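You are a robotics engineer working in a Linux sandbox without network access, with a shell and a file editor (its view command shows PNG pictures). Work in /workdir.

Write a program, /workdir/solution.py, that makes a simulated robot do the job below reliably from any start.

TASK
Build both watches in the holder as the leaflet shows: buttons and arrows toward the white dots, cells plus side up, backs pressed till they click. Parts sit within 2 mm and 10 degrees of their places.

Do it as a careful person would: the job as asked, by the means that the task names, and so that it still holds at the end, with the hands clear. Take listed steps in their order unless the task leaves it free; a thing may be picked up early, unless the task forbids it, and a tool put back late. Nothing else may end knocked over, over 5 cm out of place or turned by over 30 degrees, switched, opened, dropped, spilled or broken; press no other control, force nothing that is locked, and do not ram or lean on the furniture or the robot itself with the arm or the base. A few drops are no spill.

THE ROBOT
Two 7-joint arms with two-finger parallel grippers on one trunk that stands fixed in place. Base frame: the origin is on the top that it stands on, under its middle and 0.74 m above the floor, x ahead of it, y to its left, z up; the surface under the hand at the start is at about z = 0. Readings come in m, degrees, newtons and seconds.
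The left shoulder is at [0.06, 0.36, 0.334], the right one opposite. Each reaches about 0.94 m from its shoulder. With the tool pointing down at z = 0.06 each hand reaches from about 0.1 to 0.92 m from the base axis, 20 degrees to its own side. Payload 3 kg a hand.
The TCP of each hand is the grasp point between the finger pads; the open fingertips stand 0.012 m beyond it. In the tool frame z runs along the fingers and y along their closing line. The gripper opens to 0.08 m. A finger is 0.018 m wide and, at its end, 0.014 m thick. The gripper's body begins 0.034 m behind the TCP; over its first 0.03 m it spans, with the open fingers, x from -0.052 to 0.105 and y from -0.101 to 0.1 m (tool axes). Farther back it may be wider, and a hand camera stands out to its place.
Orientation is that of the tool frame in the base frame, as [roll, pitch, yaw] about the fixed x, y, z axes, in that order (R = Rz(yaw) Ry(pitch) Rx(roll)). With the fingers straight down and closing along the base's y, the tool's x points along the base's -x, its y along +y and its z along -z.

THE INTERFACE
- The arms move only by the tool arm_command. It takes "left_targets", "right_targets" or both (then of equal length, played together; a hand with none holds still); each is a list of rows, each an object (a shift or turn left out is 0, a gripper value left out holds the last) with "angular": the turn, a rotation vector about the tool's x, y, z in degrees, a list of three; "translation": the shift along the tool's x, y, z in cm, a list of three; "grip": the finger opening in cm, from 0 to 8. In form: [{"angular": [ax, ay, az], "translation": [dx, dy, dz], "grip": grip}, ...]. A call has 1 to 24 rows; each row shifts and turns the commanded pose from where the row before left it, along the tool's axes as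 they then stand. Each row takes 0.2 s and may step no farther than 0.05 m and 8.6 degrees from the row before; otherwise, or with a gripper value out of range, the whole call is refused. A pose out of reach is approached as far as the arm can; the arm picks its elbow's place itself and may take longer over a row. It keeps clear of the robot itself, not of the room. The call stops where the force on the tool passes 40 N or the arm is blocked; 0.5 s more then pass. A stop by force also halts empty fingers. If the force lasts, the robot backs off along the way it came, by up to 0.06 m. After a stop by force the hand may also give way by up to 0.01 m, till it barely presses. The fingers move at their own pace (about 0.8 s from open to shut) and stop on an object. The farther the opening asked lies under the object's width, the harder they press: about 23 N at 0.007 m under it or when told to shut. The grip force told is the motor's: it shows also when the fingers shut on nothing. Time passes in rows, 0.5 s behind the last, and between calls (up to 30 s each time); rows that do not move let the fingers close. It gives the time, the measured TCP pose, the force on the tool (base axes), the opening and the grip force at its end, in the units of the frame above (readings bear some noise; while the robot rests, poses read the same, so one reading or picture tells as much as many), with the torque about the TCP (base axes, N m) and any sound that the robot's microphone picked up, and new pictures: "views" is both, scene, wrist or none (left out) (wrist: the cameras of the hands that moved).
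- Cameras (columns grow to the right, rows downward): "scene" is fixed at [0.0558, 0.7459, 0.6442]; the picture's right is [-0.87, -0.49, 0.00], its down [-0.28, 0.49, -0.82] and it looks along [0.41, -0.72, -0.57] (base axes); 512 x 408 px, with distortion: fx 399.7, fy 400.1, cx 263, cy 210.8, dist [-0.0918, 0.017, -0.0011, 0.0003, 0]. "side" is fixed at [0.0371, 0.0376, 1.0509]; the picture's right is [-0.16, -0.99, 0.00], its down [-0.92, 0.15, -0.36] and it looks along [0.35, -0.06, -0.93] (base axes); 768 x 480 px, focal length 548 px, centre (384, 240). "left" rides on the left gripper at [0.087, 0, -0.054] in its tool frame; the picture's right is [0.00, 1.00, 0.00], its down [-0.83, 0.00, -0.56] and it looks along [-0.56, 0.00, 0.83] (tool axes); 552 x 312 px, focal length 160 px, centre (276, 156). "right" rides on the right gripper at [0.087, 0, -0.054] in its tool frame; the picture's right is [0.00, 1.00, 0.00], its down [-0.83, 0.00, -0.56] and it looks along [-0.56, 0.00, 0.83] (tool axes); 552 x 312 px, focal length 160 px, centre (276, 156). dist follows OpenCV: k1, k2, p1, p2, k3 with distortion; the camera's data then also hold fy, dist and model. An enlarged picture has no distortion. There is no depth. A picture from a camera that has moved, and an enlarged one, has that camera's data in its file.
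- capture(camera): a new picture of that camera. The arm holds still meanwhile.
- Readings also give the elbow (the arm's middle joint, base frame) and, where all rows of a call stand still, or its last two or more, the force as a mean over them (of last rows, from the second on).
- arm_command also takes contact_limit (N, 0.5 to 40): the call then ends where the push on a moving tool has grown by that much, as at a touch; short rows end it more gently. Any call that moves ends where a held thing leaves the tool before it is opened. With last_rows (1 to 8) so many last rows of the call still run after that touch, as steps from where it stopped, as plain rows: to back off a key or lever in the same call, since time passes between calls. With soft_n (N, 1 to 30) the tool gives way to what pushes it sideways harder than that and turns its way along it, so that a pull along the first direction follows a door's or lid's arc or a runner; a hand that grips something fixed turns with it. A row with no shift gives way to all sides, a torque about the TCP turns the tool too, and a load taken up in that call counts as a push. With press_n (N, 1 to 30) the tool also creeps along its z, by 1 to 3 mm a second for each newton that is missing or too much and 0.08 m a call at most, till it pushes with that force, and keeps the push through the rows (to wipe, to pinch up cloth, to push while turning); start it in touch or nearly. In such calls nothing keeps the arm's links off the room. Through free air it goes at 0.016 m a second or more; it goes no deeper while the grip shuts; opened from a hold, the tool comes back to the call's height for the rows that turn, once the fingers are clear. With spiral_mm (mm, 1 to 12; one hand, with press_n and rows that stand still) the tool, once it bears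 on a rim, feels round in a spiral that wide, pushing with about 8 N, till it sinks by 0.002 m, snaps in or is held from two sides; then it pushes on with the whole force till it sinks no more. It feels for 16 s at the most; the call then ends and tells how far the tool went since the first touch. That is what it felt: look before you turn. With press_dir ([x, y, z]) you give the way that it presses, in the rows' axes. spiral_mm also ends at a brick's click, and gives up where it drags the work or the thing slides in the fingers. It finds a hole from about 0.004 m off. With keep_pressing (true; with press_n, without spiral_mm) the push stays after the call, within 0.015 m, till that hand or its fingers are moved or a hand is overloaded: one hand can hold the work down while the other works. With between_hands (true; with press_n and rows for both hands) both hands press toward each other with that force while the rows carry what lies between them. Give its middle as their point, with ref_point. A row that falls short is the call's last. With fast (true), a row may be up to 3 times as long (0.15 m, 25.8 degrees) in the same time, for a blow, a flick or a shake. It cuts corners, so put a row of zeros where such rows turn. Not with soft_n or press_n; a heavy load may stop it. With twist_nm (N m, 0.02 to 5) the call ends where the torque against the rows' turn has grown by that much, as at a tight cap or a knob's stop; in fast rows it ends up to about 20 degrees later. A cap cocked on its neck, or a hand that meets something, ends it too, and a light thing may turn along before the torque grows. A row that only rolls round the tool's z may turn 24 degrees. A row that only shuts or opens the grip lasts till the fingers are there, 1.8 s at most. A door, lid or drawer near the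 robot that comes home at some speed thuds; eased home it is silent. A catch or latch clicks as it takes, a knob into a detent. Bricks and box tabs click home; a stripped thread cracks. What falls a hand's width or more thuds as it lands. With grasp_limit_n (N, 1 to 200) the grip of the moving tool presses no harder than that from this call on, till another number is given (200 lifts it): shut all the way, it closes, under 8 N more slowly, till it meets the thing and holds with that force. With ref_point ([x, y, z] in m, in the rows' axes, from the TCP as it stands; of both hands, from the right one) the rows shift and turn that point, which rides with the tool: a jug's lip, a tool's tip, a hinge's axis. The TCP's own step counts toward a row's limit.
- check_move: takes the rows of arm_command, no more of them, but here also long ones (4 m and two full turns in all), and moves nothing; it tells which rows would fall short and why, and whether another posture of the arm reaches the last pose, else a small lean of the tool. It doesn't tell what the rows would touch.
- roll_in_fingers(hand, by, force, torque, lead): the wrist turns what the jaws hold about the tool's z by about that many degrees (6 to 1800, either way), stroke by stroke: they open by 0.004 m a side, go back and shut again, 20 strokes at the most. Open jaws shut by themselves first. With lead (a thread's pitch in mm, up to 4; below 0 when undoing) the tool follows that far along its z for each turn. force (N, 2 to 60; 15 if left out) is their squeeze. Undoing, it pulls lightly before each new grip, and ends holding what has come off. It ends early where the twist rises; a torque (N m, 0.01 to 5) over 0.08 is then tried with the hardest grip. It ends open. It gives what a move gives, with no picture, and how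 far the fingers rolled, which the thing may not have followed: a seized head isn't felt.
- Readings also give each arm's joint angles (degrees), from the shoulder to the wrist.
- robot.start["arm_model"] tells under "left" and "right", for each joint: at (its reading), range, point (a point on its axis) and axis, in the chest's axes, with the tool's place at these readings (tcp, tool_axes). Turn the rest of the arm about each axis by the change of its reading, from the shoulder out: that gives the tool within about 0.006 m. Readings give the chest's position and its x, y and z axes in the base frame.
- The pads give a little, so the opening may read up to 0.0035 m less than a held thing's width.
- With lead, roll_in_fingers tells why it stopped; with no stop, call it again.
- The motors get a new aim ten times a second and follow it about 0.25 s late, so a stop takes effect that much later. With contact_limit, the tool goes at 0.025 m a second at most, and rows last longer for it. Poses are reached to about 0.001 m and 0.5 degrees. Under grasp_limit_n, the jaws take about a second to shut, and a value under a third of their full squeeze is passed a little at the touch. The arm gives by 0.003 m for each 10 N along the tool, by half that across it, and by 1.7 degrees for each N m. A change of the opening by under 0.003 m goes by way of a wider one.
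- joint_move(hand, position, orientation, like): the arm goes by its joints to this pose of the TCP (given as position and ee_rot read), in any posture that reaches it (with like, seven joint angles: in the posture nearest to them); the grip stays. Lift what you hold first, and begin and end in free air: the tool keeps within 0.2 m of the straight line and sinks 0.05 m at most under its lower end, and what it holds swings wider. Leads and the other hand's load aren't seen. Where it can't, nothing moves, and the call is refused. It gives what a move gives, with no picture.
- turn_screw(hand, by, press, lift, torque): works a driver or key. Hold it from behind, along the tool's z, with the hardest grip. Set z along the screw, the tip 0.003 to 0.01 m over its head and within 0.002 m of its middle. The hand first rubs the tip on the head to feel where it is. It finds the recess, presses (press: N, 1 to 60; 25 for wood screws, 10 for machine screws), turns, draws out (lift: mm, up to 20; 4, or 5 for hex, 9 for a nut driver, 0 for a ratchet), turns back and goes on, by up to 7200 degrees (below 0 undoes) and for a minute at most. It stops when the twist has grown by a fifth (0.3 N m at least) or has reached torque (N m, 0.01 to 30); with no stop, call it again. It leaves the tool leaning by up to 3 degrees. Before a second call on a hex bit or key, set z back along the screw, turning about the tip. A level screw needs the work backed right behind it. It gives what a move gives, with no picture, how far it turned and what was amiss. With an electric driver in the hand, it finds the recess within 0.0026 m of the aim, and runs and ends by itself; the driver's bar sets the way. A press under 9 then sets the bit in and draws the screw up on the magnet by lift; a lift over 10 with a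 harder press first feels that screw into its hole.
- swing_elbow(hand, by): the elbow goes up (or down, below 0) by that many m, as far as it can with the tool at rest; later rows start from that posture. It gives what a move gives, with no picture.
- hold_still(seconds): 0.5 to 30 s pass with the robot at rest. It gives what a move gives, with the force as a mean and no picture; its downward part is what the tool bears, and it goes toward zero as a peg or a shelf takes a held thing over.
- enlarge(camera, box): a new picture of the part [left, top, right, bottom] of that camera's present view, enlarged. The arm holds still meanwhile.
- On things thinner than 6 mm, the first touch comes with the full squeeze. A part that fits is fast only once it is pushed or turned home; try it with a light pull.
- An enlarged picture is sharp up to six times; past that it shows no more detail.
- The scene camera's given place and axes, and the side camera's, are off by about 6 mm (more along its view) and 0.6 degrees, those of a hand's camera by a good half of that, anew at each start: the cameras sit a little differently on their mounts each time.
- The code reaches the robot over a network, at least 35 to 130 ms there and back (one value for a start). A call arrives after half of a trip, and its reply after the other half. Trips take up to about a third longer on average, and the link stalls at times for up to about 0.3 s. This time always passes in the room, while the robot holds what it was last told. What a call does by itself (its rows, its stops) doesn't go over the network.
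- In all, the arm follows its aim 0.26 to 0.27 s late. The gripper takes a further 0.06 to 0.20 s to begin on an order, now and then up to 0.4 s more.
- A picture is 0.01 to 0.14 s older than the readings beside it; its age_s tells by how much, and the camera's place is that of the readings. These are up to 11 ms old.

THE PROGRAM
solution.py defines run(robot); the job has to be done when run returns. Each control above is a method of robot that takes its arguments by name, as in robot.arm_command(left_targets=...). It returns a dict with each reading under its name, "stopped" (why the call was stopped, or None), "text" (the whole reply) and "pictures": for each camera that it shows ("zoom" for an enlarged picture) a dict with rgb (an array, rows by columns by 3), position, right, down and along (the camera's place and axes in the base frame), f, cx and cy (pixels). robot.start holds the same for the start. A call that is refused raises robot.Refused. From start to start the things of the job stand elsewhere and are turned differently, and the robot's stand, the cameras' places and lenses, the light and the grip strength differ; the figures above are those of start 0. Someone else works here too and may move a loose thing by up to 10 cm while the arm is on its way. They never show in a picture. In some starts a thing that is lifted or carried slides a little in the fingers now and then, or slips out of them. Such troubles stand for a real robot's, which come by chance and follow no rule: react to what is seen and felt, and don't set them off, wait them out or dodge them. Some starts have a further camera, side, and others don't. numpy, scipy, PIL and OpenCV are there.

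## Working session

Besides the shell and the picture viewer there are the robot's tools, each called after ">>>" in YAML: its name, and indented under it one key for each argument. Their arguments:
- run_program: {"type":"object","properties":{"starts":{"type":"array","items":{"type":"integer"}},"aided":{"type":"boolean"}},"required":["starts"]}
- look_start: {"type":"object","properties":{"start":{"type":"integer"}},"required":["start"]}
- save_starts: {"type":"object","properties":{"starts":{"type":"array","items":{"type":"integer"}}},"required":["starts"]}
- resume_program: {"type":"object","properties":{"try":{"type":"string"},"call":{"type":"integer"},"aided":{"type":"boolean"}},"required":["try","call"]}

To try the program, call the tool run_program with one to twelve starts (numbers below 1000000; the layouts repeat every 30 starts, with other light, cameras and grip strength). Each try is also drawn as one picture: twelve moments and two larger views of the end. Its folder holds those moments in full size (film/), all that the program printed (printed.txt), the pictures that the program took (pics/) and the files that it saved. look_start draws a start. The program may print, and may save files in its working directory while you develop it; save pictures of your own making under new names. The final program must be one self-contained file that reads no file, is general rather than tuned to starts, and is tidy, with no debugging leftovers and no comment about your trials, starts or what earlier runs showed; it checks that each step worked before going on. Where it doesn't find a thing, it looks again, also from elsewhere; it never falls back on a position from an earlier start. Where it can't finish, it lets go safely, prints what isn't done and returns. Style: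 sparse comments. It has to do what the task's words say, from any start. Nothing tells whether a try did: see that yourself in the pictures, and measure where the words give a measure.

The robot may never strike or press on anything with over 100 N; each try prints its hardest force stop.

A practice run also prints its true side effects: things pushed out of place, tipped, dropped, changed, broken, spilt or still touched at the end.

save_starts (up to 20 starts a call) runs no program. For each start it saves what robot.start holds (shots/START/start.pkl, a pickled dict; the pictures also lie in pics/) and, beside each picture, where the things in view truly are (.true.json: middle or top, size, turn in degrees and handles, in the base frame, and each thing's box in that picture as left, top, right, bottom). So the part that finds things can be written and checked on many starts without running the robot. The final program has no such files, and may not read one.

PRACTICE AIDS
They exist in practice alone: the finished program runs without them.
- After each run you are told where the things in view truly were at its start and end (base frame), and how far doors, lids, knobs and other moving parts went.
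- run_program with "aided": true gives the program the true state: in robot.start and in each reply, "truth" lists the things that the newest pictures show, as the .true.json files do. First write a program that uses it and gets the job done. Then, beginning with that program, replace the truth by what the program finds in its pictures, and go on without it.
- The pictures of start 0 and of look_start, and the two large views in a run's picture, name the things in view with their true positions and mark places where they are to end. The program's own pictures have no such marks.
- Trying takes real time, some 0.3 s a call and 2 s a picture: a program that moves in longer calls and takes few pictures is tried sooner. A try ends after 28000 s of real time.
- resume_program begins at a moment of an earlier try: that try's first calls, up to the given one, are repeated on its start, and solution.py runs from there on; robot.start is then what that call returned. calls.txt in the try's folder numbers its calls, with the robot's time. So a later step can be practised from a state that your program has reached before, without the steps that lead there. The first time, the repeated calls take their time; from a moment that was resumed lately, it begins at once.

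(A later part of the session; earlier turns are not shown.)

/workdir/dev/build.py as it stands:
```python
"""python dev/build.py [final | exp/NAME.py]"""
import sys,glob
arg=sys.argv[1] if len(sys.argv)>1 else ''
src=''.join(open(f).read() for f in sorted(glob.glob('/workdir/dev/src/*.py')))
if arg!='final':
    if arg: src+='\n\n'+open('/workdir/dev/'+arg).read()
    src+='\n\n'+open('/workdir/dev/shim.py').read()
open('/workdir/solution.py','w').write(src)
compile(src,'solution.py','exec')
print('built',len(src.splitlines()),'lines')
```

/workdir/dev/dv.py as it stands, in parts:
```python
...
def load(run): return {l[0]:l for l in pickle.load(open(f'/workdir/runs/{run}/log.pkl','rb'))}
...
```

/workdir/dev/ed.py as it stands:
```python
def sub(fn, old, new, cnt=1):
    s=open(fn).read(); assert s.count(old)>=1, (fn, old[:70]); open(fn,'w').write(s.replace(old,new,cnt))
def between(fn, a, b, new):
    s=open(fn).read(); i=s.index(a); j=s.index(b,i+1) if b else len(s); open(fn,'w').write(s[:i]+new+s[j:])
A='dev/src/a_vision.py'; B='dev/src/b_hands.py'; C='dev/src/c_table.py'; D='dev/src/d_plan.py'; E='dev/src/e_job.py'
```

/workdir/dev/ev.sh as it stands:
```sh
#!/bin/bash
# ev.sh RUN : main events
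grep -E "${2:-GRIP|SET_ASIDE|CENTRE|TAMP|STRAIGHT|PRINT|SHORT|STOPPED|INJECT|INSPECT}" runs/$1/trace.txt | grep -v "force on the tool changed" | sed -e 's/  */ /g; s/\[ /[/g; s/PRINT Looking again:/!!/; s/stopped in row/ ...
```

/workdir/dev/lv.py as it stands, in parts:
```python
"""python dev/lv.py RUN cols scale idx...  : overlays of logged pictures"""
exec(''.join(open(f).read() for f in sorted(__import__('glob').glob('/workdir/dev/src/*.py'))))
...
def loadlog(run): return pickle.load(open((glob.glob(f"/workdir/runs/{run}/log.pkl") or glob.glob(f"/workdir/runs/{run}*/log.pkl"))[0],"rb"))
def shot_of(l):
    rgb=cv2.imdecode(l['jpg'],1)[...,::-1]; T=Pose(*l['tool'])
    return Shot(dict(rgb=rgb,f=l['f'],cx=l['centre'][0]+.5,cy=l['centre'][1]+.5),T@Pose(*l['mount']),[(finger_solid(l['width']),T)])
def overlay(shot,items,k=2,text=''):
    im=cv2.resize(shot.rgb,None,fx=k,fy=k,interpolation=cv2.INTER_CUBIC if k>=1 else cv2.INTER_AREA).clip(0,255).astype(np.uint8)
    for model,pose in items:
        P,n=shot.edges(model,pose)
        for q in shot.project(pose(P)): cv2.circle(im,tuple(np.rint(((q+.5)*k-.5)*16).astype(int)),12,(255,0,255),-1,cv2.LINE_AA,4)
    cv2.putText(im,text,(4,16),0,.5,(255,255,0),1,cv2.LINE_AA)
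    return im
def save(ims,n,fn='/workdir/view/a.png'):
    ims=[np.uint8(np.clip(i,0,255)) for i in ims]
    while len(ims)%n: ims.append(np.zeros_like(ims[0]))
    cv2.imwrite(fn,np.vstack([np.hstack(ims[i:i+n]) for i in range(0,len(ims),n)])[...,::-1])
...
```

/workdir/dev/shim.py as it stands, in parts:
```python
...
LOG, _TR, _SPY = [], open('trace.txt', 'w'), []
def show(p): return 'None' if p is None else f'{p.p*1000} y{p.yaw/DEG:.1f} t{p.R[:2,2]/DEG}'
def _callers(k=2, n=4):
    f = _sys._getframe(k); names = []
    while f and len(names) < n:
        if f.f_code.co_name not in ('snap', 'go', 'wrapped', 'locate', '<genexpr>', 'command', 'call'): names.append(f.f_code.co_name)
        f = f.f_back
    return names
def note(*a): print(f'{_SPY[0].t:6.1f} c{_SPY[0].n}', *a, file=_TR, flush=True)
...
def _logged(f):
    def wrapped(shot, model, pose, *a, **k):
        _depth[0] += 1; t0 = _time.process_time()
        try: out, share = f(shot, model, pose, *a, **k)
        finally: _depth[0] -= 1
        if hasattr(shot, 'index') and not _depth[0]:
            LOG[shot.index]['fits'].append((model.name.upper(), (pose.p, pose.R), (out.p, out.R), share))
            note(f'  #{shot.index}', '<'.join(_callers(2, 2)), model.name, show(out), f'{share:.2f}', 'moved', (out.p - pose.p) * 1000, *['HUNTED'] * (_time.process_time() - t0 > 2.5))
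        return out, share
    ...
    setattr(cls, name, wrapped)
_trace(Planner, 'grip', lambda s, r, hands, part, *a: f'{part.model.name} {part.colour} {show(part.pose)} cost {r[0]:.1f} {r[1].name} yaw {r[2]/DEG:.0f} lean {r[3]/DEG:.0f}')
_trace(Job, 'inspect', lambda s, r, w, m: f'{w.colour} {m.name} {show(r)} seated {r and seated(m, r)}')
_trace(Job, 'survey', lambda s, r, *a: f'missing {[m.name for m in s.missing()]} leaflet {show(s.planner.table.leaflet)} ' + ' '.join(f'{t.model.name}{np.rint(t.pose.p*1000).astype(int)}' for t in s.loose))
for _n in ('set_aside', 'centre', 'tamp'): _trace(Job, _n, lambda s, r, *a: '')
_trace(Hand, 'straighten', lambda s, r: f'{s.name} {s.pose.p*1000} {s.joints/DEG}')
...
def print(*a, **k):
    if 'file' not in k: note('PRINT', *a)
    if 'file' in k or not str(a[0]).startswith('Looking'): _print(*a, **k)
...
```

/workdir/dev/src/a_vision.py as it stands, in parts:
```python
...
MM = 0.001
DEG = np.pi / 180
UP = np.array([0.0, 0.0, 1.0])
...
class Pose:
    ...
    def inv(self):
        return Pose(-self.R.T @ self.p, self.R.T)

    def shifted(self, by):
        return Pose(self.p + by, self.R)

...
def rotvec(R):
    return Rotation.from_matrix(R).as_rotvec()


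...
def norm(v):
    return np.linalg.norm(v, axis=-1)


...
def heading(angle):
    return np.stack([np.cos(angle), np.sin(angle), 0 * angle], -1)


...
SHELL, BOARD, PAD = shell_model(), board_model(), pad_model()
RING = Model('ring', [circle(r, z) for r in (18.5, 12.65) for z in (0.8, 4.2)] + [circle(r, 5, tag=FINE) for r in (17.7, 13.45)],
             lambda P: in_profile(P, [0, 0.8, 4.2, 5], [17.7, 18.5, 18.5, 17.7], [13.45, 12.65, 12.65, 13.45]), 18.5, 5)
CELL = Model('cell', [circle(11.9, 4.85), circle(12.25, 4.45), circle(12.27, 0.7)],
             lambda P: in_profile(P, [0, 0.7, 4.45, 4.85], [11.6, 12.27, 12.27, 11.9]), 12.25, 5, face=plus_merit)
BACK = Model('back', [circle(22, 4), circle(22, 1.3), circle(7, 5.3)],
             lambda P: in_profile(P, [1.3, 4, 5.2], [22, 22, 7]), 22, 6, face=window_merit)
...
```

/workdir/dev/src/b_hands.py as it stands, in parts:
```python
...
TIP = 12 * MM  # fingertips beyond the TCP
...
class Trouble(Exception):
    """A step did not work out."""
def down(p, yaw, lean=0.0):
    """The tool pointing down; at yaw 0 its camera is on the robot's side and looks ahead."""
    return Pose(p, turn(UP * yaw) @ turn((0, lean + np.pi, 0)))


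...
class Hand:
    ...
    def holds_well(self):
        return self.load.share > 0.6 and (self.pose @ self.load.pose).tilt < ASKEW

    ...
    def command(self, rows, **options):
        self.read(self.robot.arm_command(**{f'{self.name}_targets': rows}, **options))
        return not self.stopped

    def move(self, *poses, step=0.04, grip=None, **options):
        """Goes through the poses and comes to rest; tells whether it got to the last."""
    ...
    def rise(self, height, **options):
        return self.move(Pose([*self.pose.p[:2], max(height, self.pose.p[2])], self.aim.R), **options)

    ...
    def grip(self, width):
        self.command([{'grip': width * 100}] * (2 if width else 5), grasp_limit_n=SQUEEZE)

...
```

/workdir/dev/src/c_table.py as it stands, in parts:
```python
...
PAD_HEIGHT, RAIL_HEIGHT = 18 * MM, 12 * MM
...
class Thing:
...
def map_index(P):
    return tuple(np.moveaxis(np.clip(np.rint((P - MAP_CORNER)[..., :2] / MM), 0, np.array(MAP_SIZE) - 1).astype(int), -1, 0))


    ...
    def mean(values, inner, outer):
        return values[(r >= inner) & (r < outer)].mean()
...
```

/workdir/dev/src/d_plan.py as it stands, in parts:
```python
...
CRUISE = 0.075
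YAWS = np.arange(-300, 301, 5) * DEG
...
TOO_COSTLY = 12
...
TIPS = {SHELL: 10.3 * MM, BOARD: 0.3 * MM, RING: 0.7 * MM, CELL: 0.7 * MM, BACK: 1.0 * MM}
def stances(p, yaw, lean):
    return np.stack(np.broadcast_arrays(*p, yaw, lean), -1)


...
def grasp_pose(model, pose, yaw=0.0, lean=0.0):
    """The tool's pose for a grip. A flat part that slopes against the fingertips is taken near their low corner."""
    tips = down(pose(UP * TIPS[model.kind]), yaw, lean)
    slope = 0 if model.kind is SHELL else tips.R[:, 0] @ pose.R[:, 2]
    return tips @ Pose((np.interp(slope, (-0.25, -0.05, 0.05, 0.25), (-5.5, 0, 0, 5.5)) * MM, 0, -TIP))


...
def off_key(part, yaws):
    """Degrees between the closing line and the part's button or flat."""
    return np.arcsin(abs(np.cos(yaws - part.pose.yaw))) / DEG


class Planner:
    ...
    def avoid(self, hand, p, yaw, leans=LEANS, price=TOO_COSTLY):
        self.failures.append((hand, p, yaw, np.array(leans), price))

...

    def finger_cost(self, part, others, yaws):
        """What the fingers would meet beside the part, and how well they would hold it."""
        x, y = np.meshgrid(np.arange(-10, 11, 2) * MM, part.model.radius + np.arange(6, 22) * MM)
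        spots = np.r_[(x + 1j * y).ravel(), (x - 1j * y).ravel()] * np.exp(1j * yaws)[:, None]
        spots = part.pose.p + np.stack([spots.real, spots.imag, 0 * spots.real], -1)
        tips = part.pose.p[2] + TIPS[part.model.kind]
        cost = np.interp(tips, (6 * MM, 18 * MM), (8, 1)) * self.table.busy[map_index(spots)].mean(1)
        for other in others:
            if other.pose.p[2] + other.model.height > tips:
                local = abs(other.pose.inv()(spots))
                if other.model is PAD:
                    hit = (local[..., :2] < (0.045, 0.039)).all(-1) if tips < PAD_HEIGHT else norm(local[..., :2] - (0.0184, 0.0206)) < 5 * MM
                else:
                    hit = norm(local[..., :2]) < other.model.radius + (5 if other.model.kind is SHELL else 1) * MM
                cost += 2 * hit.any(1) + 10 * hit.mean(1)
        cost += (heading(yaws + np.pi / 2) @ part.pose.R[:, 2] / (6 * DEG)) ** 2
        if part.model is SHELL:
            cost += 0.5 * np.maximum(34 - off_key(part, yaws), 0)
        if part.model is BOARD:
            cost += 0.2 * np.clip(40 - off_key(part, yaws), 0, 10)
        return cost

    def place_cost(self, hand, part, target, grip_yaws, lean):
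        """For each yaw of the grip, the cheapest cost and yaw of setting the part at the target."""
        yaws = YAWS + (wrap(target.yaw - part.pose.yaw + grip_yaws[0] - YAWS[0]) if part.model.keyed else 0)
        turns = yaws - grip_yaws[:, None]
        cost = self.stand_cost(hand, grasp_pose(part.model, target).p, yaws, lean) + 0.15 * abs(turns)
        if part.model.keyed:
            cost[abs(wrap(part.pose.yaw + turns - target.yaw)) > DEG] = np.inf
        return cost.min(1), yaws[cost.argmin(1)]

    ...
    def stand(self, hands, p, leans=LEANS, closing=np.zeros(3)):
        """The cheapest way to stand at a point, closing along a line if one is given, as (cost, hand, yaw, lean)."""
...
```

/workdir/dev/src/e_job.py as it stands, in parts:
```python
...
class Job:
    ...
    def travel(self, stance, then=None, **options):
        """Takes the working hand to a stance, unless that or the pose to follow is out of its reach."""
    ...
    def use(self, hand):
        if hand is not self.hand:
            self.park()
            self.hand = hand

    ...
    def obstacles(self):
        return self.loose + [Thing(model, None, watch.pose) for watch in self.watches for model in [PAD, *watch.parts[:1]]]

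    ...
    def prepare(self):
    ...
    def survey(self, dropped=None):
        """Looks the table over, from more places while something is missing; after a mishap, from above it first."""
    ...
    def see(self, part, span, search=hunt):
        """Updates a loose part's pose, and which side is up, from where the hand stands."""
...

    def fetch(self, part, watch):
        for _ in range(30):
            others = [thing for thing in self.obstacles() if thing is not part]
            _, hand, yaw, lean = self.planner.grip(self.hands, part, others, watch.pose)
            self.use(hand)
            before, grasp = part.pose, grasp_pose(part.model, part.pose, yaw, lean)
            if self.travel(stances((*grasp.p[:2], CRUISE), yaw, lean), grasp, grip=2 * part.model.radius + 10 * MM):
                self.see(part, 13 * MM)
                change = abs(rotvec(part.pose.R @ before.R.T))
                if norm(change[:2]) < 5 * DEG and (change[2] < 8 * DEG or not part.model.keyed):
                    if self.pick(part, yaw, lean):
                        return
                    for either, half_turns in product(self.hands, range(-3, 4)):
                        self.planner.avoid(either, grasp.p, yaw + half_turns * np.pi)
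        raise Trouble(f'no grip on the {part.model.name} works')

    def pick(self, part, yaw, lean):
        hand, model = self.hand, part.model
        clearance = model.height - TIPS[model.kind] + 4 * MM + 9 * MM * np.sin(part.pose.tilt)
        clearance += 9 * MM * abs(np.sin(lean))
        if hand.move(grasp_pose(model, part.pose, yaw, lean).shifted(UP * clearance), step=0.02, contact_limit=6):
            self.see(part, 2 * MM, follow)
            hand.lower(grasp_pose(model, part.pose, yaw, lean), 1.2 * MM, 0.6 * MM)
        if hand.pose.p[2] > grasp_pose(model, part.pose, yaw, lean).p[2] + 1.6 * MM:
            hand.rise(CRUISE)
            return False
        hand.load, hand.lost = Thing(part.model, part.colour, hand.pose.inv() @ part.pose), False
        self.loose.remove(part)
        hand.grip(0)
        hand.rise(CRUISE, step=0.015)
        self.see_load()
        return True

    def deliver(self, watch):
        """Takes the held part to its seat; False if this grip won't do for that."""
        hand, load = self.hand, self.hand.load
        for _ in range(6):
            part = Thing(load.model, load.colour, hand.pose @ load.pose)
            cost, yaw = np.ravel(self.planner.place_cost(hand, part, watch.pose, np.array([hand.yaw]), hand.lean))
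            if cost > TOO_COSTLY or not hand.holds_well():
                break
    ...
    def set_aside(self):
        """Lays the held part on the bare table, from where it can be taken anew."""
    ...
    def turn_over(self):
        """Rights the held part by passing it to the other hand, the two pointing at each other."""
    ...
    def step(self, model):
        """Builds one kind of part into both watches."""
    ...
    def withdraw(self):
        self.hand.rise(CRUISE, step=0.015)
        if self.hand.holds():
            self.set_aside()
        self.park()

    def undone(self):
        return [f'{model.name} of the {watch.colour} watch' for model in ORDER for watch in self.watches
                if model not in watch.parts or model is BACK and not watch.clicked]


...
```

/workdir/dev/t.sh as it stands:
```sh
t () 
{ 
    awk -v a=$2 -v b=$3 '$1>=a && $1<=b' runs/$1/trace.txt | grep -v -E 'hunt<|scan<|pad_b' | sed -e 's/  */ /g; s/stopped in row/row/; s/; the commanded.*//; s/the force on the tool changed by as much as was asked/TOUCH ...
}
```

```bash
cd /workdir && W=140 dev/ev.sh 022_start30 | grep -v "SHORT\|cost [0-9]\{3,\}" | awk '$1>330' | head -40; grep -E "^ *(4[0-9][0-9]|3[5-9][0-9])\..*#.*see<" runs/022_start30/trace.txt | sed 's/  */ /g' | cut -c1-110 | head -14
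```

```text
 368.5 c316 INSPECT orange cell seated None
 370.7 c319 INSPECT teal cell seated None
 370.7 c319 GRIP cell [283.9 -214.5 -5.8] y0.0 t[-0.4 0.9] cost 0.9 left yaw -15 lean 0
 411.7 c345 INSPECT teal cell [0.7 -1.6 3.8] y0.0 t[-0.8 0.3] seated True
 411.7 c345 GRIP cell [314.3 -80.2 -14.8] y0.0 t[0. 0.] cost 0.9 left yaw -5 lean 0
 414.0 c348 !! the cell is not where it was.
 474.8 c412 INSPECT orange cell seated None
 474.8 c412 GRIP cell [378.9 191.1 10.2] y-3.5 t[14.1 22. ] cost 5.2 right yaw 55 lean 0
 478.0 c415 !! the cell is not where it was.
 540.6 c477 INSPECT orange cell seated None
 540.6 c477 GRIP cell [371.4 170.3 33.4] y-2.9 t[10.2 26.3] cost 7.1 right yaw 65 lean 0
 544.0 c480 !! the cell is not where it was.
 610.0 c544 INSPECT orange cell seated None
 610.0 c544 GRIP cell [285.7 176.8 22.9] y-2.4 t[8.4 25.7] cost 3.4 right yaw 75 lean 0
 613.6 c547 !! the cell is not where it was.
 681.8 c613 INSPECT orange cell seated None
 687.3 c644 PRINT Giving up: no grip on the cell works.
 694.4 c646 PRINT Not done: cell of the orange watch, back of the orange watch, back of the teal watch.
 694.4 c646 PRINT mishaps 7
 694.4 c646 PRINT sim 694.4 real 958 cpu 198 calls 646 pictures 351
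 389.3 c326 #163 see<pick cell [ 280.6 -212.1 12.2] y-0.0 t[-0.1 -0. ] 1.05 moved [-0.2 0.1 -0.5]
```

```bash
cd /workdir && for r in runs/022*; do echo $r $(grep -c INJECT $r/trace.txt) $(grep -c "lower<pick False" $r/trace.txt) $(grep -c "pick<fetch False" $r/trace.txt) $(tail -3 $r/printed.txt | head -1 | cut -c1-60); done; for r in runs/019* runs/020* runs/021*; do echo -n "$(basename $r):$(grep -c "lower<pick False" $r/trace.txt) "; done
```

```text
runs/022_start26 0 0 0 Not done: shell of the orange watch, shell of the teal watch
runs/022_start30 4 0 0 Not done: cell of the orange watch, back of the orange watch
runs/022_start33 10 7 0 Not done: back of the orange watch.
runs/022_start36 4 2 0 Both watches are built.
runs/022_start39 5 5 0 Both watches are built.
runs/022_start42 9 0 0 Both watches are built.
runs/022_start45 9 1 0 Both watches are built.
runs/022_start48 5 0 0 Both watches are built.
019_start10:1 019_start14:0 019_start19:0 019_start22:0 019_start27:0 019_start3:1 020_start0:0 020_start1:1 020_start12:0 020_start15:1 020_start16:0 020_start17:1 020_start18:0 020_start2:0 020_start6:1 020_start7:0 021_start20:2 021_start21:0 021_start23:0 021_start24:0 021_start25:0 021_start26:1 021_start28:0 021_start29:3 
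```

```bash
cd /workdir && W=130 dev/ev.sh 022_start33 "GRIP|PRINT|INJECT|STOPPED|lower<pick False|SET_AS" | grep -A22 -m1 "GRIP cell" | tail -22; grep "see<fetch cell" runs/022_start33/trace.txt | sed 's/  */ /g' | cut -c1-100
```

```text
 503.2 c399 GRIP cell [280.1 -222.8 -3.1] y0.0 t[-0.3 0.7] cost 0.2 left yaw -20 lean 0
 530.1 c413 INJECT drop cell [359. -111.2 74.4]
 530.1 c413 !! the left : SLIP.
 549.5 c442 GRIP cell [326.9 -209.3 -11.2] y0.0 t[-0.6 0.2] cost 0.7 right yaw 25 lean 0
 560.3 c446 !! the cell is not where it was.
 584.6 c476 GRIP cell [383.7 -182.8 -11.6] y-0.0 t[-0.5 -0.2] cost 0.2 right yaw 75 lean 0
 608.2 c488 INJECT drop cell [412.6 -51.2 78.1]
 608.2 c488 !! the right : SLIP.
 632.7 c521 GRIP cell [397.5 -120.7 -8.5] y0.0 t[-0.1 0.3] cost 0.2 right yaw 85 lean 0
 650.8 c530 STOPPED row 1 (right hand): the force on the tool passed its limit at 40 N (the readings are from after the stop)
 668.8 c539 !! the cell is not where it was.
 696.5 c569 GRIP cell [399.9 -117.7 -4.1] y-0.0 t[0.1 0.1] cost 0.5 right yaw 0 lean 0
 709.6 c575 move r lower<pick False [396.6 -117.7 24.4] y0 err [-2.8 0.4 7.8] w34.3 F [-0.8 0.6 0.4]
 711.0 c576 GRIP cell [399.3 -118.1 3.9] y-0.0 t[0.2 0. ] cost 1.0 right yaw 20 lean 0
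 717.9 c582 move r lower<pick False [399.2 -118.1 24.3] y20 err [0.1 0. 7.6] w34.3 F [0.1 -0.6 0.9]
 719.3 c583 GRIP cell [399. -118.1 4. ] y-0.0 t[0.4 0.3] cost 1.1 right yaw -20 lean 0
 726.8 c589 move r lower<pick False [398.4 -118.1 24.2] y-20 err [-0.6 0.2 7.7] w34.3 F [-0.1 0.5 0. ]
 728.3 c590 GRIP cell [399. -118.3 3.8] y-0.0 t[0.2 -0.1] cost 1.6 right yaw 85 lean 0
 738.3 c596 move r lower<pick False [399.3 -117.5 16.5] y85 err [0.5 0.3 0. ] w34.3 F [-1.1 -1.2 1.4]
 747.5 c602 INJECT drop cell [414.9 -47.4 74.4]
 747.5 c602 !! the right : SLIP.
 769.7 c631 GRIP cell [393.8 -85.3 -14.2] y0.0 t[-0.1 0.6] cost 1.4 right yaw -15 lean 0
```

```bash
cd /workdir && . dev/t.sh; t 022_start33 632 652 | cut -c1-120; t 022_start33 696 712 | cut -c1-120;  W=130 dev/ev.sh 022_start33 "GRIP|PRINT|INJECT|STOPPED|lower<pick False|SET_AS" | awk '$1>769' | head -30
```

```text
 632.7 c515 r travel<survey True [316.5 270.4 328.2] y-0 err [-3.5 0.4 -1.8] w80.0 F [-0.7 -0.1 0.8] q [30 38 47 76 -8 8
 632.7 c521 SURVEY missing [] leaflet [522.4 38.5 0. ] y7.5 t[0. 0.] cell[397 -121 -9] cell[62 -271 25] back[387 209 9] 
 632.7 c521 GRIP cell None [397.5 -120.7 -8.5] y0.0 t[-0.1 0.3] cost 0.2 right yaw 85 lean 0
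 641.0 c523 r travel<fetch True [399.2 -120.1 74.3] y85 err [1.7 0.6 -0.7] w35.5 F [-0.2 0. -0.4] q [-9 15 38 151 -30 19
 644.4 c525 r pick<_ipick True [400.1 -118.8 25.5] y85 err [0.9 -1.5 1.3] w35.5 F [0.2 0.4 0.4]
 644.4 c526 #263 see<pick cell [399.2 -117.8 4. ] y-0.0 t[0. 0.2] 1.11 moved [0. -0.6 1. ]
 646.9 c527 r lower<pick True [398.8 -117.8 17.3] y85 err [-0.4 0. 0.6] w35.5 F [0. 0.3 0.8]
 648.3 c528 r lower<pick True [399. -117. 20.1] y85 err [-0.2 0.8 0.4] w35.5 F [0.3 0.4 0.3]
 649.8 c529 r lower<pick True [399.4 -117. 16.4] y85 err [0.2 0.8 -0.3] w35.5 F [0.2 -0.6 -0.7]
 650.8 c530 STOPPED row 1 (right hand): the force on the tool passed its limit at 40 N (the readings are from after the 
 696.5 c563 r travel<survey True [319.4 269.3 331.3] y-0 err [-0.6 -0.7 1.3] w79.2 F [-0.2 0.1 0.2] q [-76 -52 109 71 61
 696.5 c569 SURVEY missing [] leaflet [521.8 35.4 0. ] y7.5 t[0. 0.] cell[400 -118 -4] cell[48 -278 -3] back[387 208 9] 
 696.5 c569 GRIP cell None [399.9 -117.7 -4.1] y-0.0 t[0.1 0.1] cost 0.5 right yaw 0 lean 0
 704.7 c571 r travel<fetch True [403.1 -118.5 74.8] y0 err [3.2 -0.8 -0.2] w34.3 F [0.3 0.5 -0.7] q [-61 -51 107 145 77 
 708.1 c573 r pick<_ipick True [396.8 -118. 25.8] y0 err [-1.9 0.4 0.7] w34.3 F [-0.8 -1. -0.7]
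 708.1 c574 #289 see<pick cell [399.3 -118.1 3.9] y-0.0 t[0.2 0. ] 1.14 moved [0.7 0.3 0. ]
 709.6 c575 STOPPED row 3 (right hand): TOUCH
 709.6 c575 r lower<pick False [396.6 -117.7 24.4] y0 err [-2.8 0.4 7.8] w34.3 F [-0.8 0.6 0.4]
 711.0 c576 r rise<pick True [396.9 -119.7 75.6] y0 err [0.3 -2. 0.6] w34.3 F [0.4 0.4 0.4]
 711.0 c576 GRIP cell None [399.3 -118.1 3.9] y-0.0 t[0.2 0. ] cost 1.0 right yaw 20 lean 0
 769.7 c631 GRIP cell [393.8 -85.3 -14.2] y0.0 t[-0.1 0.6] cost 1.4 right yaw -15 lean 0
 782.7 c636 GRIP cell [395.3 -84. -0.6] y-0.0 t[-0. -0.2] cost 1.6 right yaw 110 lean 0
 792.3 c641 GRIP cell [395. -82.9 -1.9] y-0.0 t[-0.1 1.7] cost 2.5 left yaw -35 lean 0
 806.7 c647 GRIP cell [395.6 -84.3 -0.4] y-0.0 t[-0.4 0.2] cost 1.9 left yaw 5 lean 0
 814.2 c652 GRIP cell [395.6 -83.6 -0.3] y-0.0 t[-0.2 -0.3] cost 4.8 left yaw -90 lean 0
 822.6 c657 GRIP cell [395.3 -84.3 0.1] y0.0 t[0.5 -0.7] cost 6.9 right yaw 25 lean 0
 836.9 c663 GRIP cell [395.3 -83.7 -0.5] y0.0 t[1.4 0.5] cost 8.5 right yaw 70 lean 0
 844.2 c668 GRIP cell [395.3 -83.7 -0.5] y0.0 t[0.9 -0.2] cost 10.0 right yaw 45 lean 0
 851.3 c673 GRIP cell [395.2 -83.9 -0.1] y0.0 t[1.4 0.3] cost 13.6 right yaw -15 lean 0
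 859.2 c678 GRIP cell [395.2 -84.1 -0.2] y0.0 t[1.5 0.6] cost 13.7 right yaw 110 lean 0
 868.8 c683 GRIP cell [395.1 -82.9 -2.1] y0.0 t[0.1 1.3] cost 14.6 left yaw -50 lean 0
 883.3 c689 GRIP cell [395.5 -84.4 -0.2] y0.0 t[-0.3 0.3] cost 13.9 left yaw 5 lean 0
 891.3 c694 GRIP cell [395.8 -83.8 -0.1] y0.0 t[0. -0.2] cost 16.8 left yaw -90 lean 0
 900.0 c699 GRIP cell [395. -84.3 0.1] y0.0 t[0.5 -0.3] cost 18.9 right yaw 25 lean 0
 914.2 c705 GRIP cell [395.2 -83.9 -0.3] y0.0 t[1.3 0.9] cost 20.4 right yaw 70 lean 0
 921.5 c710 GRIP cell [395.2 -83.7 -0.3] y0.0 t[0.9 1.7] cost 22.1 right yaw 45 lean 0
 928.5 c715 GRIP cell [394.9 -84. -0.1] y0.0 t[1.5 0.8] cost 25.6 right yaw -15 lean 0
 936.6 c720 GRIP cell [395. -83.8 -0.1] y0.0 t[1.4 0.4] cost 25.6 right yaw 110 lean 0
 946.3 c725 GRIP cell [394.8 -81.7 -3.6] y0.0 t[0.4 0.9] cost 26.4 left yaw -50 lean 0
 960.9 c731 GRIP cell [395.3 -84.5 -0.1] y0.0 t[0. 0.1] cost 25.9 left yaw 5 lean 0
 968.7 c736 GRIP cell [395.8 -83.7 -0.2] y0.0 t[-0.1 -0.1] cost 28.8 left yaw -90 lean 0
 977.2 c741 GRIP cell [395. -84.4 -0. ] y0.0 t[0.6 -0.4] cost 31.0 right yaw 25 lean 0
 991.7 c747 GRIP cell [394.7 -84.1 0.2] y0.0 t[1.7 0.9] cost 32.4 right yaw 70 lean 0
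 998.9 c752 GRIP cell [395.1 -84.2 0. ] y0.0 t[1.1 0.8] cost 33.7 right yaw 45 lean 0
1005.9 c757 GRIP cell [395.1 -84. 0.2] y0.0 t[1.4 1.3] cost 37.6 right yaw -15 lean 0
1014.0 c762 GRIP cell [395.2 -83.7 -0.1] y0.0 t[1.6 1. ] cost 37.7 right yaw 110 lean 0
1023.7 c767 GRIP cell [394.6 -82.3 -2.7] y0.0 t[0.7 2.2] cost 38.5 left yaw -50 lean 0
1038.8 c773 GRIP cell [395.6 -84.7 -0.6] y0.1 t[0. 0.7] cost 37.9 left yaw 5 lean 0
1046.8 c778 GRIP cell [395.7 -83.9 -0.2] y0.1 t[0.4 0.6] cost 40.8 left yaw -90 lean 0
1055.2 c783 GRIP cell [395. -84.3 -0.1] y0.1 t[0.7 -0.1] cost 42.9 right yaw 25 lean 0
```

```bash
cd /workdir && . dev/t.sh; t 022_start33 769 823 | grep -E "#|False|STOP" | cut -c1-120 | head -20; t 022_start33 650 670 | cut -c1-130 | head; grep -n "t *650.8\|650.8" runs/022_start33/calls.txt | cut -c1-300
```

```text
 781.2 c635 STOPPED row 4 (right hand): TOUCH
 781.2 c635 r pick<_ipick False [395.4 -84. 24.5] y-15 err [0.1 0. 4. ] w35.0 F [-0.4 -0.6 0.4]
 790.8 c640 STOPPED row 4 (right hand): TOUCH
 790.8 c640 r pick<_ipick False [394.6 -83.1 24. ] y110 err [-0.4 -0.2 4.6] w35.0 F [0.2 0.1 2.1]
 805.2 c646 STOPPED row 4 (left hand): TOUCH
 805.2 c646 l pick<_ipick False [395.8 -85.2 24.2] y-35 err [0.2 -0.9 3.5] w34.8 F [-0.5 -0.3 0.9]
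 812.6 c651 STOPPED row 4 (left hand): TOUCH
 812.6 c651 l pick<_ipick False [396. -83.7 24.5] y5 err [0.4 -0.1 3.7] w35.1 F [0.9 -0.2 1. ]
 821.1 c656 STOPPED row 3 (left hand): TOUCH
 821.1 c656 l pick<_ipick False [396. -83.9 30.3] y-90 err [0.7 0.5 9.1] w35.1 F [-0.1 -0.4 1.3]
 650.8 c530 STOPPED row 1 (right hand): the force on the tool passed its limit at 40 N (the readings are from after the stop)
 652.6 c531 r rise<pick True [398.5 -117. 74.5] y85 err [-0.9 0. -0.5] w32.2 F [0.9 0.2 0. ]
 652.6 c532 #264 see_load<pick cell [403. -122. 60.8] y-0.1 t[-0.7 0.1] 0.17 moved [4.7 -4.2 -1.2]
 658.1 c534 r travel<set_aside True [431.1 -328.8 74.9] y85 err [1.1 1.2 -0.1] w32.2 F [-0.2 0.9 0.3] q [-36 9 35 160 -21 14 -65]
 660.7 c535 r set_aside<advance True [431.4 -330.8 37.5] y85 err [1.4 -0.8 -0.2] w32.2 F [0.2 0. -0.3]
 665.5 c536 STOPPED row 21 (right hand): TOUCH
 665.5 c536 r set_aside<advance False [429.2 -329.8 12.4] y85 err [-0.8 0.2 3.7] w32.2 F [-0.1 -0.2 0.3]
 668.8 c538 r rise<release True [428.7 -329.4 74.6] y85 err [-0.5 0.4 -0.4] w39.3 F [0. 0.5 -0.1]
 668.8 c539 PRINT Looking again: the cell is not where it was.
530:530 650.8 s arm_command
650:650 809.3 s enlarge
1188:1188 1650.8 s check_move
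```

```bash
cd /workdir && grep -E "#[0-9]+ " runs/022_start33/trace.txt | awk '$1>745 && $1<800' | sed 's/  */ /g' | cut -c1-90 | tail -8; python - <<'E'
import sys; sys.path.insert(0,'dev'); sys.argv=sys.argv[:1]
from lv import *
L=loadlog('022_start33')
idx=[i for i,l in enumerate(L) if l['by'][0]=='see' and (640<l['t']<645 or 770<l['t']<815)]
print(idx)
save([overlay(shot_of(L[i]),[],0.9,str(i)) for i in idx[:6]],3)
E
```

```text
 762.2 c622 #310 scan<survey cell [633. -5.1 -4.6] y0.0 t[ 0.8 -2.4] 0.79 moved [ 16.9 5.3
 762.2 c623 #311 scan<survey cell [ 49.2 -280.5 4.2] y0.0 t[-0.1 -0.1] 0.53 moved [-9.3 -3
 769.7 c630 #316 scan<survey back [387. 208.4 9.7] y0.0 t[-0. 0.2] 0.89 moved [ 0.3 0.2 -2
 769.7 c630 #316 pad_beneath<scan pad [379.7 212.1 17.7] y24.3 t[0. 0.1] 0.18 moved [-0.2 
 769.7 c631 #317 scan<survey back [290.4 208.4 10.4] y0.0 t[-0.2 0.4] 1.00 moved [ 0.5 -0.
 769.7 c631 #317 pad_beneath<scan pad [288.7 212.2 17.9] y-23.7 t[0.1 0.1] 0.14 moved [ 0.
 777.9 c634 #318 hunt<see cell [395.3 -84. -0.6] y-0.0 t[-0. -0.2] 1.04 moved [ 1.5 1.3 13
 787.4 c639 #319 hunt<see cell [395. -82.9 -1.9] y-0.0 t[-0.1 1.7] 1.01 moved [-0.3 1.2 -1
[262, 263, 318, 319, 320, 321]
```

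View /workdir/view/a.png

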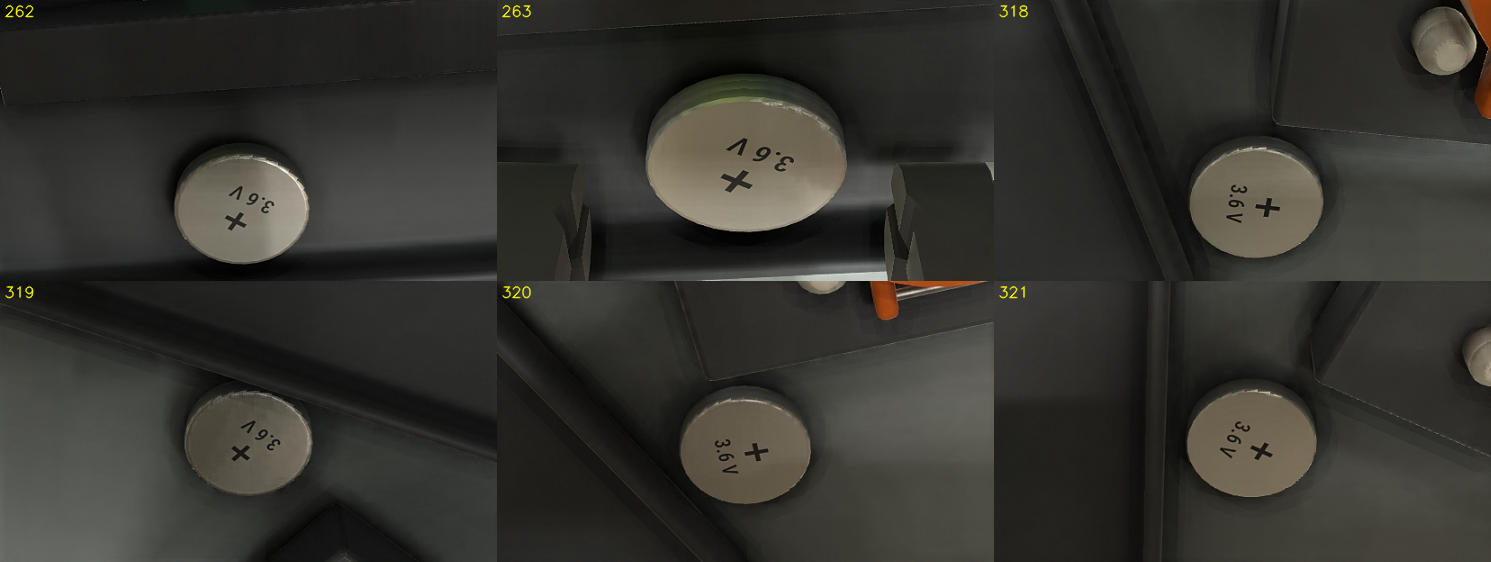

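```bash
cd /workdir && python - <<'E'
import sys; sys.path.insert(0,'dev')
from ed import *
between(D,"    def finger_cost(","    def place_cost(",'''    def clutter(self, part, others, spots, yaws):
        """What lies at these spots beside the part, given as complex offsets, when they are turned by each yaw."""
        spots = np.ravel(spots) * np.exp(1j * yaws)[:, None]
        spots = part.pose.p + np.stack([spots.real, spots.imag, 0 * spots.real], -1)
        tips = part.pose.p[2] + TIPS[part.model.kind]
        cost = np.interp(tips, (6 * MM, 18 * MM), (8, 1)) * self.table.busy[map_index(spots)].mean(1)
        for other in others:
            if other.pose.p[2] + other.model.height > tips:
                local = abs(other.pose.inv()(spots))[..., :2]
                if other.model is PAD:
                    hit = (local < (0.045, 0.039)).all(-1) if tips < PAD_HEIGHT else norm(local - (0.0184, 0.0206)) < 5 * MM
                else:
                    hit = norm(local) < other.model.radius + (5 if other.model.kind is SHELL else 1) * MM
                cost += 2 * hit.any(1) + 10 * hit.mean(1)
        return cost

    def finger_cost(self, part, others, yaws):
        """What the fingers would meet beside the part, and how well they would hold it."""
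        x, y = np.meshgrid(np.arange(-10, 11, 2) * MM, part.model.radius + np.arange(6, 22) * MM)
        cost = self.clutter(part, others, [x + 1j * y, x - 1j * y], yaws)
        cost += (heading(yaws + np.pi / 2) @ part.pose.R[:, 2] / (6 * DEG)) ** 2
        if part.model is SHELL:
            cost += 0.5 * np.maximum(34 - off_key(part, yaws), 0)
        if part.model is BOARD:
            cost += 0.2 * np.clip(40 - off_key(part, yaws), 0, 10)
        return cost

    def way_out(self, part, others, tried):
        """The level direction, unlike those tried, in which the part has the most room."""
        x, y = np.meshgrid(part.model.radius + np.arange(4, 40, 2) * MM, np.linspace(-0.8, 0.8, 11) * part.model.radius)
        cost = self.clutter(part, others, x + 1j * y, YAWS) + sum(20 * (heading(YAWS) @ way > 0.9) for way in tried)
        return heading(YAWS[cost.argmin()])

''')
between(E,"    def fetch(","    def pick(",'''    def fetch(self, part, watch):
        blocked, ways = 0, []
        for _ in range(30):
            others = [thing for thing in self.obstacles() if thing is not part]
            cost, hand, yaw, lean = self.planner.grip(self.hands, part, others, watch.pose)
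            if cost > 10 * TOO_COSTLY or len(ways) > 4:
                break
            self.use(hand)
            before, grasp = part.pose, grasp_pose(part.model, part.pose, yaw, lean)
            if self.travel(stances((*grasp.p[:2], CRUISE), yaw, lean), grasp, grip=2 * part.model.radius + 10 * MM):
                self.see(part, 13 * MM)
                change = abs(rotvec(part.pose.R @ before.R.T))
                if norm(change[:2]) < 5 * DEG and (change[2] < 8 * DEG or not part.model.keyed):
                    if self.pick(part, yaw, lean):
                        return
                    for either, half_turns in product(self.hands, range(-3, 4)):
                        self.planner.avoid(either, grasp.p, yaw + half_turns * np.pi)
                    blocked += 1
                    if blocked > 2 and part.pose.p[2] < RAIL_HEIGHT - 3 * MM:
                        ways.append(self.planner.way_out(part, others, ways))
                        self.drag(part, ways[-1])
        self.doubts.append((part.model.kind, part.pose.p))
        raise Trouble(f'no grip on the {part.model.name} works')

    def drag(self, part, way):
        """Draws a hemmed-in part this way, with the shut fingertips on its leading half."""
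        p = part.pose.p + way * part.model.radius + UP * (part.model.height + TIP)
        _, hand, yaw, lean = self.planner.stand(self.hands, p, closing=way)
        self.use(hand)
        if not self.travel(stances((*p[:2], CRUISE), yaw, lean), down(p, yaw, lean), grip=0):
            return
        if hand.move(down(p + UP * 15 * MM, yaw, lean), step=0.02, contact_limit=6):
            hand.move(down(p - UP * 4 * MM, yaw, lean), step=1.5 * MM, contact_limit=3)
        if hand.pose.p[2] < p[2] + 3 * MM + 9 * MM * abs(np.sin(lean)):
            start = hand.pose
            hand.move(start.shifted(way * 30 * MM), step=2 * MM, press_n=4, contact_limit=10)
            part.pose = part.pose.shifted((hand.pose.p - start.p) * (0.6, 0.6, 0))
        hand.rise(CRUISE, step=0.015)
        hand.grip(0.07)
        self.see(part, 20 * MM)

''')
sub(E,"""        hand.load, hand.lost = Thing(part.model, part.colour, hand.pose.inv() @ part.pose), False
        self.loose.remove(part)
        hand.grip(0)
        hand.rise(CRUISE, step=0.015)
""","""        if not hand.grip(0):
            hand.grip(2 * model.radius + 10 * MM)
            hand.rise(CRUISE, step=0.015)
            return False
        hand.load, hand.lost = Thing(part.model, part.colour, held), False
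        self.loose.remove(part)
        hand.rise(CRUISE, step=0.015)
""")
sub(E,"""            hand.rise(CRUISE)
            return False
        if not hand.grip(0):""","""            hand.rise(CRUISE)
            return False
        held = hand.pose.inv() @ part.pose
        if not hand.grip(0):""")
sub(B,"        self.command([{'grip': width * 100}]","        return self.command([{'grip': width * 100}]")
sub('dev/shim.py',"('set_aside', 'centre', 'tamp')","('set_aside', 'centre', 'tamp', 'drag', 'turn_over')")
sub('dev/shim.py',"LOG[shot.index]['fits'].append((model.name.upper(),","LOG[shot.index]['fits'].append((model.name.upper() + '_U' * (not model.upright),")
sub('dev/shim.py',"'<'.join(_callers(2, 2)), model.name, show(out)","'<'.join(_callers(2, 2)), model.name + '_u' * (not model.upright), show(out)")
sub('dev/shim.py',"'<genexpr>', 'command', 'call')","'<genexpr>', 'command', 'call', '<lambda>', 'identify', 'search')")
sub('dev/shim.py',"f'{part.model.name} {part.colour}","f'{part.model.name}{\"_u\" * (not part.model.upright)} {part.colour}")
sub('dev/lv.py',"def show(p)","for _m in (SHELL,BOARD,CELL,BACK): globals()[_m.name.upper()+'_U']=_m.sides[1]\ndef show(p)")
sub('dev/ev.sh',"GRIP|SET_ASIDE","GRIP|DRAG|TURN_OVER|SET_ASIDE")
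E
cat > dev/exp/r1.py <<'E'
def run(robot):
    job = Job(robot)
    job.watches[0].parts = [SHELL, BOARD, RING]; job.watches[1].parts = [SHELL, BOARD, RING, CELL]
    job.prepare(); job.survey(CELL)
    try:
        job.step(CELL)
    finally:
        job.withdraw()
    print(job.undone())
E
grep -E "INSPECT.*cell" runs/022_start33/trace.txt | head -3; python dev/build.py exp/r1.py
```

```text
 503.2 c399 INSPECT orange cell [ 0.1 -0.   6.1] y0.0 t[ 1.  -0.1] seated True
1443.2 c1024 INSPECT teal cell [2.3 0.9 3.9] y-0.0 t[ 0.2 -0.1] seated True
built 1518 lines
```

```bash
cd /workdir && cat runs/019*/trace.txt runs/02[0-2]*/trace.txt | grep STOPPED | sed -E 's/^.*STOPPED //; s/[0-9.]+/N/g; s/left|right/H/' | cut -c1-110 | sort | uniq -c; sed -i 's/job.watches\[0\].parts = \[SHELL, BOARD, RING\]; job.watches\[1\]/job.watches[1].parts = [SHELL, BOARD, RING]; job.watches[0]/' dev/exp/r1.py; python dev/build.py exp/r1.py
```

```text
      1 stopped in row N (H hand): the arm was blocked (arm near the robot's body); the commanded pose is now the meas
    248 stopped in row N (H hand): the force on the tool changed by as much as was asked; the commanded pose now lies 
      3 stopped in row N (H hand): the force on the tool passed its limit at N N (the readings are from after the stop
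     15 stopped in row N (H hand): the held thing left the tool; the commanded pose is now the measured one
built 1518 lines
```

>>> resume_program:
  try: "022_start33"
  call: 631
  aided: true

```text
start 33: the program ran to its end; ended at 900 s after 87 calls; force stops 1, the hardest at 40 N; side effects: none; picture: runs/026_start33/film.png
truly, at the start (base frame, m): twin case holder middle [0.368, 0.017, 0.013], turned -111.0 degrees; teal watch shell middle [0.278, 0.396, 0.007], turned 62.0 degrees; green display board middle [0.406, -0.15, 0.014], turned -65.0 degrees; white spacer ring middle [0.34, -0.151, 0.015], turned -90.0 degrees; coin cell middle [0.278, -0.151, 0.015], turned -90.0 degrees; orange watch shell middle [0.425, 0.369, 0.007], turned 82.0 degrees; green display board middle [0.406, -0.218, 0.014], turned -110.0 degrees; white spacer ring middle [0.34, -0.219, 0.015], turned -90.0 degrees; coin cell middle [0.278, -0.219, 0.015], turned -50.0 degrees; steel back cover middle [0.388, 0.209, 0.015], turned -90.0 degrees; steel back cover middle [0.292, 0.209, 0.015], turned -90.0 degrees; watch leaflet middle [0.624, 0.05, 0.133], turned -82.0 degrees; movement tray middle [0.34, -0.185, 0.006], turned -90.0 degrees; case tray middle [0.34, 0.245, 0.006], turned -90.0 degrees
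truly, at the end (base frame, m): twin case holder middle [0.368, 0.017, 0.013], turned -111.0 degrees; teal watch shell middle [0.384, 0.057, 0.025], turned -111.0 degrees; green display board middle [0.384, 0.06, 0.022], turned -114.0 degrees; white spacer ring middle [0.353, -0.025, 0.026], turned -90.0 degrees; coin cell middle [0.353, -0.025, 0.026], turned -90.0 degrees; orange watch shell middle [0.352, -0.026, 0.025], turned -111.0 degrees; green display board middle [0.353, -0.023, 0.022], turned -111.0 degrees; white spacer ring middle [0.385, 0.059, 0.026], turned -90.0 degrees; coin cell middle [0.385, 0.059, 0.026], turned -23.0 degrees; steel back cover middle [0.388, 0.209, 0.015], turned -90.0 degrees; steel back cover middle [0.292, 0.209, 0.015], turned -90.0 degrees
['back of the orange watch', 'back of the teal watch']
mishaps 0
sim 899.6 real 130 cpu 15 calls 87 pictures 34
```

```bash
cd /workdir; W=140 dev/ev.sh 026_start33 "GRIP|DRAG|PRINT|STOPPED|PRESS|<drag|drag<|SET_AS|INSPECT|SURVEY"
```

```text
 802.6 c33 SURVEY missing [] leaflet [521. 33.3 0. ] y7.5 t[0. 0.] cell[397 -83 -11] back[387 208 10] back[290 208 10]
 802.6 c33 GRIP cell [396.6 -82.6 -10.7] y-0.0 t[0.1 0.2] cost 2.2 left yaw -65 lean 0
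 825.5 c41 GRIP cell [395.3 -84.2 0.1] y0.0 t[0. 0.3] cost 2.3 left yaw -5 lean 0
 833.4 c46 GRIP cell [395.6 -83.7 -0.1] y0.0 t[0.4 0.1] cost 3.1 left yaw -25 lean 0
 842.8 c53 move l travel<drag True [402.1 -73.5 75.4] y-45 err [0.2 -0. 0.4] w14.9 F [-0.5 -0.3 -0.3] q [97 36 -43 124 42 36 -22]
 845.6 c54 move l drag<fetch True [401. -73.6 34.7] y-45 err [-0.9 -0.1 2.5] w0.0 F [-0.5 -0.2 0.5]
 848.9 c55 move l drag<fetch False [401.7 -74.2 17.3] y-45 err [-0.2 -0.7 4.1] w0.0 F [-0.5 -0.2 0.7]
 853.2 c56 PRESS 4 [array([416.3, -48.1, 17.3]), array([-1.4, 1.3, 5.9])]
 853.2 c56 move l drag<fetch True [416.3 -48.1 17.3] y-45 err [-0.4 0.1 0. ] w0.1 F [-1.4 1.3 5.9]
 855.1 c57 move l rise<drag True [414. -48. 73.4] y-45 err [-2.3 0.1 -1.6] w0.0 F [-0.1 0.1 0.2]
 856.8 c59 DRAG 
 856.8 c59 GRIP cell [409.8 -58.2 0.3] y-0.0 t[0.3 -0.5] cost 0.4 left yaw 10 lean 0
 889.2 c84 INSPECT teal cell [-0.5 0.4 5.8] y0.0 t[-0.6 1. ] seated True
 899.6 c87 PRINT ['back of the orange watch', 'back of the teal watch']
 899.6 c87 PRINT mishaps 0
 899.6 c87 PRINT sim 899.6 real 130 cpu 15 calls 87 pictures 34
```

```bash
cd /workdir && cat > dev/exp/flip.py <<'E'
# ---- flip injection (dev only): every first part of a kind is laid down upside down, then lost from memory
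_done = set()
_fetch = Job.fetch
def _ifetch(self, part, watch):
    _fetch(self, part, watch)
    model = self.hand.load.model
    if len(model.sides) > 1 and model.upright and model not in _done and self.hand.holds_well():
        _done.add(model)
        note('INJECT flip', model.name)
        self.turn_over()
        with suppress(Trouble):
            self.set_aside()
        raise Trouble('injected flip')
Job.fetch = _ifetch
E
python dev/build.py exp/flip.py
```

```text
built 1523 lines
```

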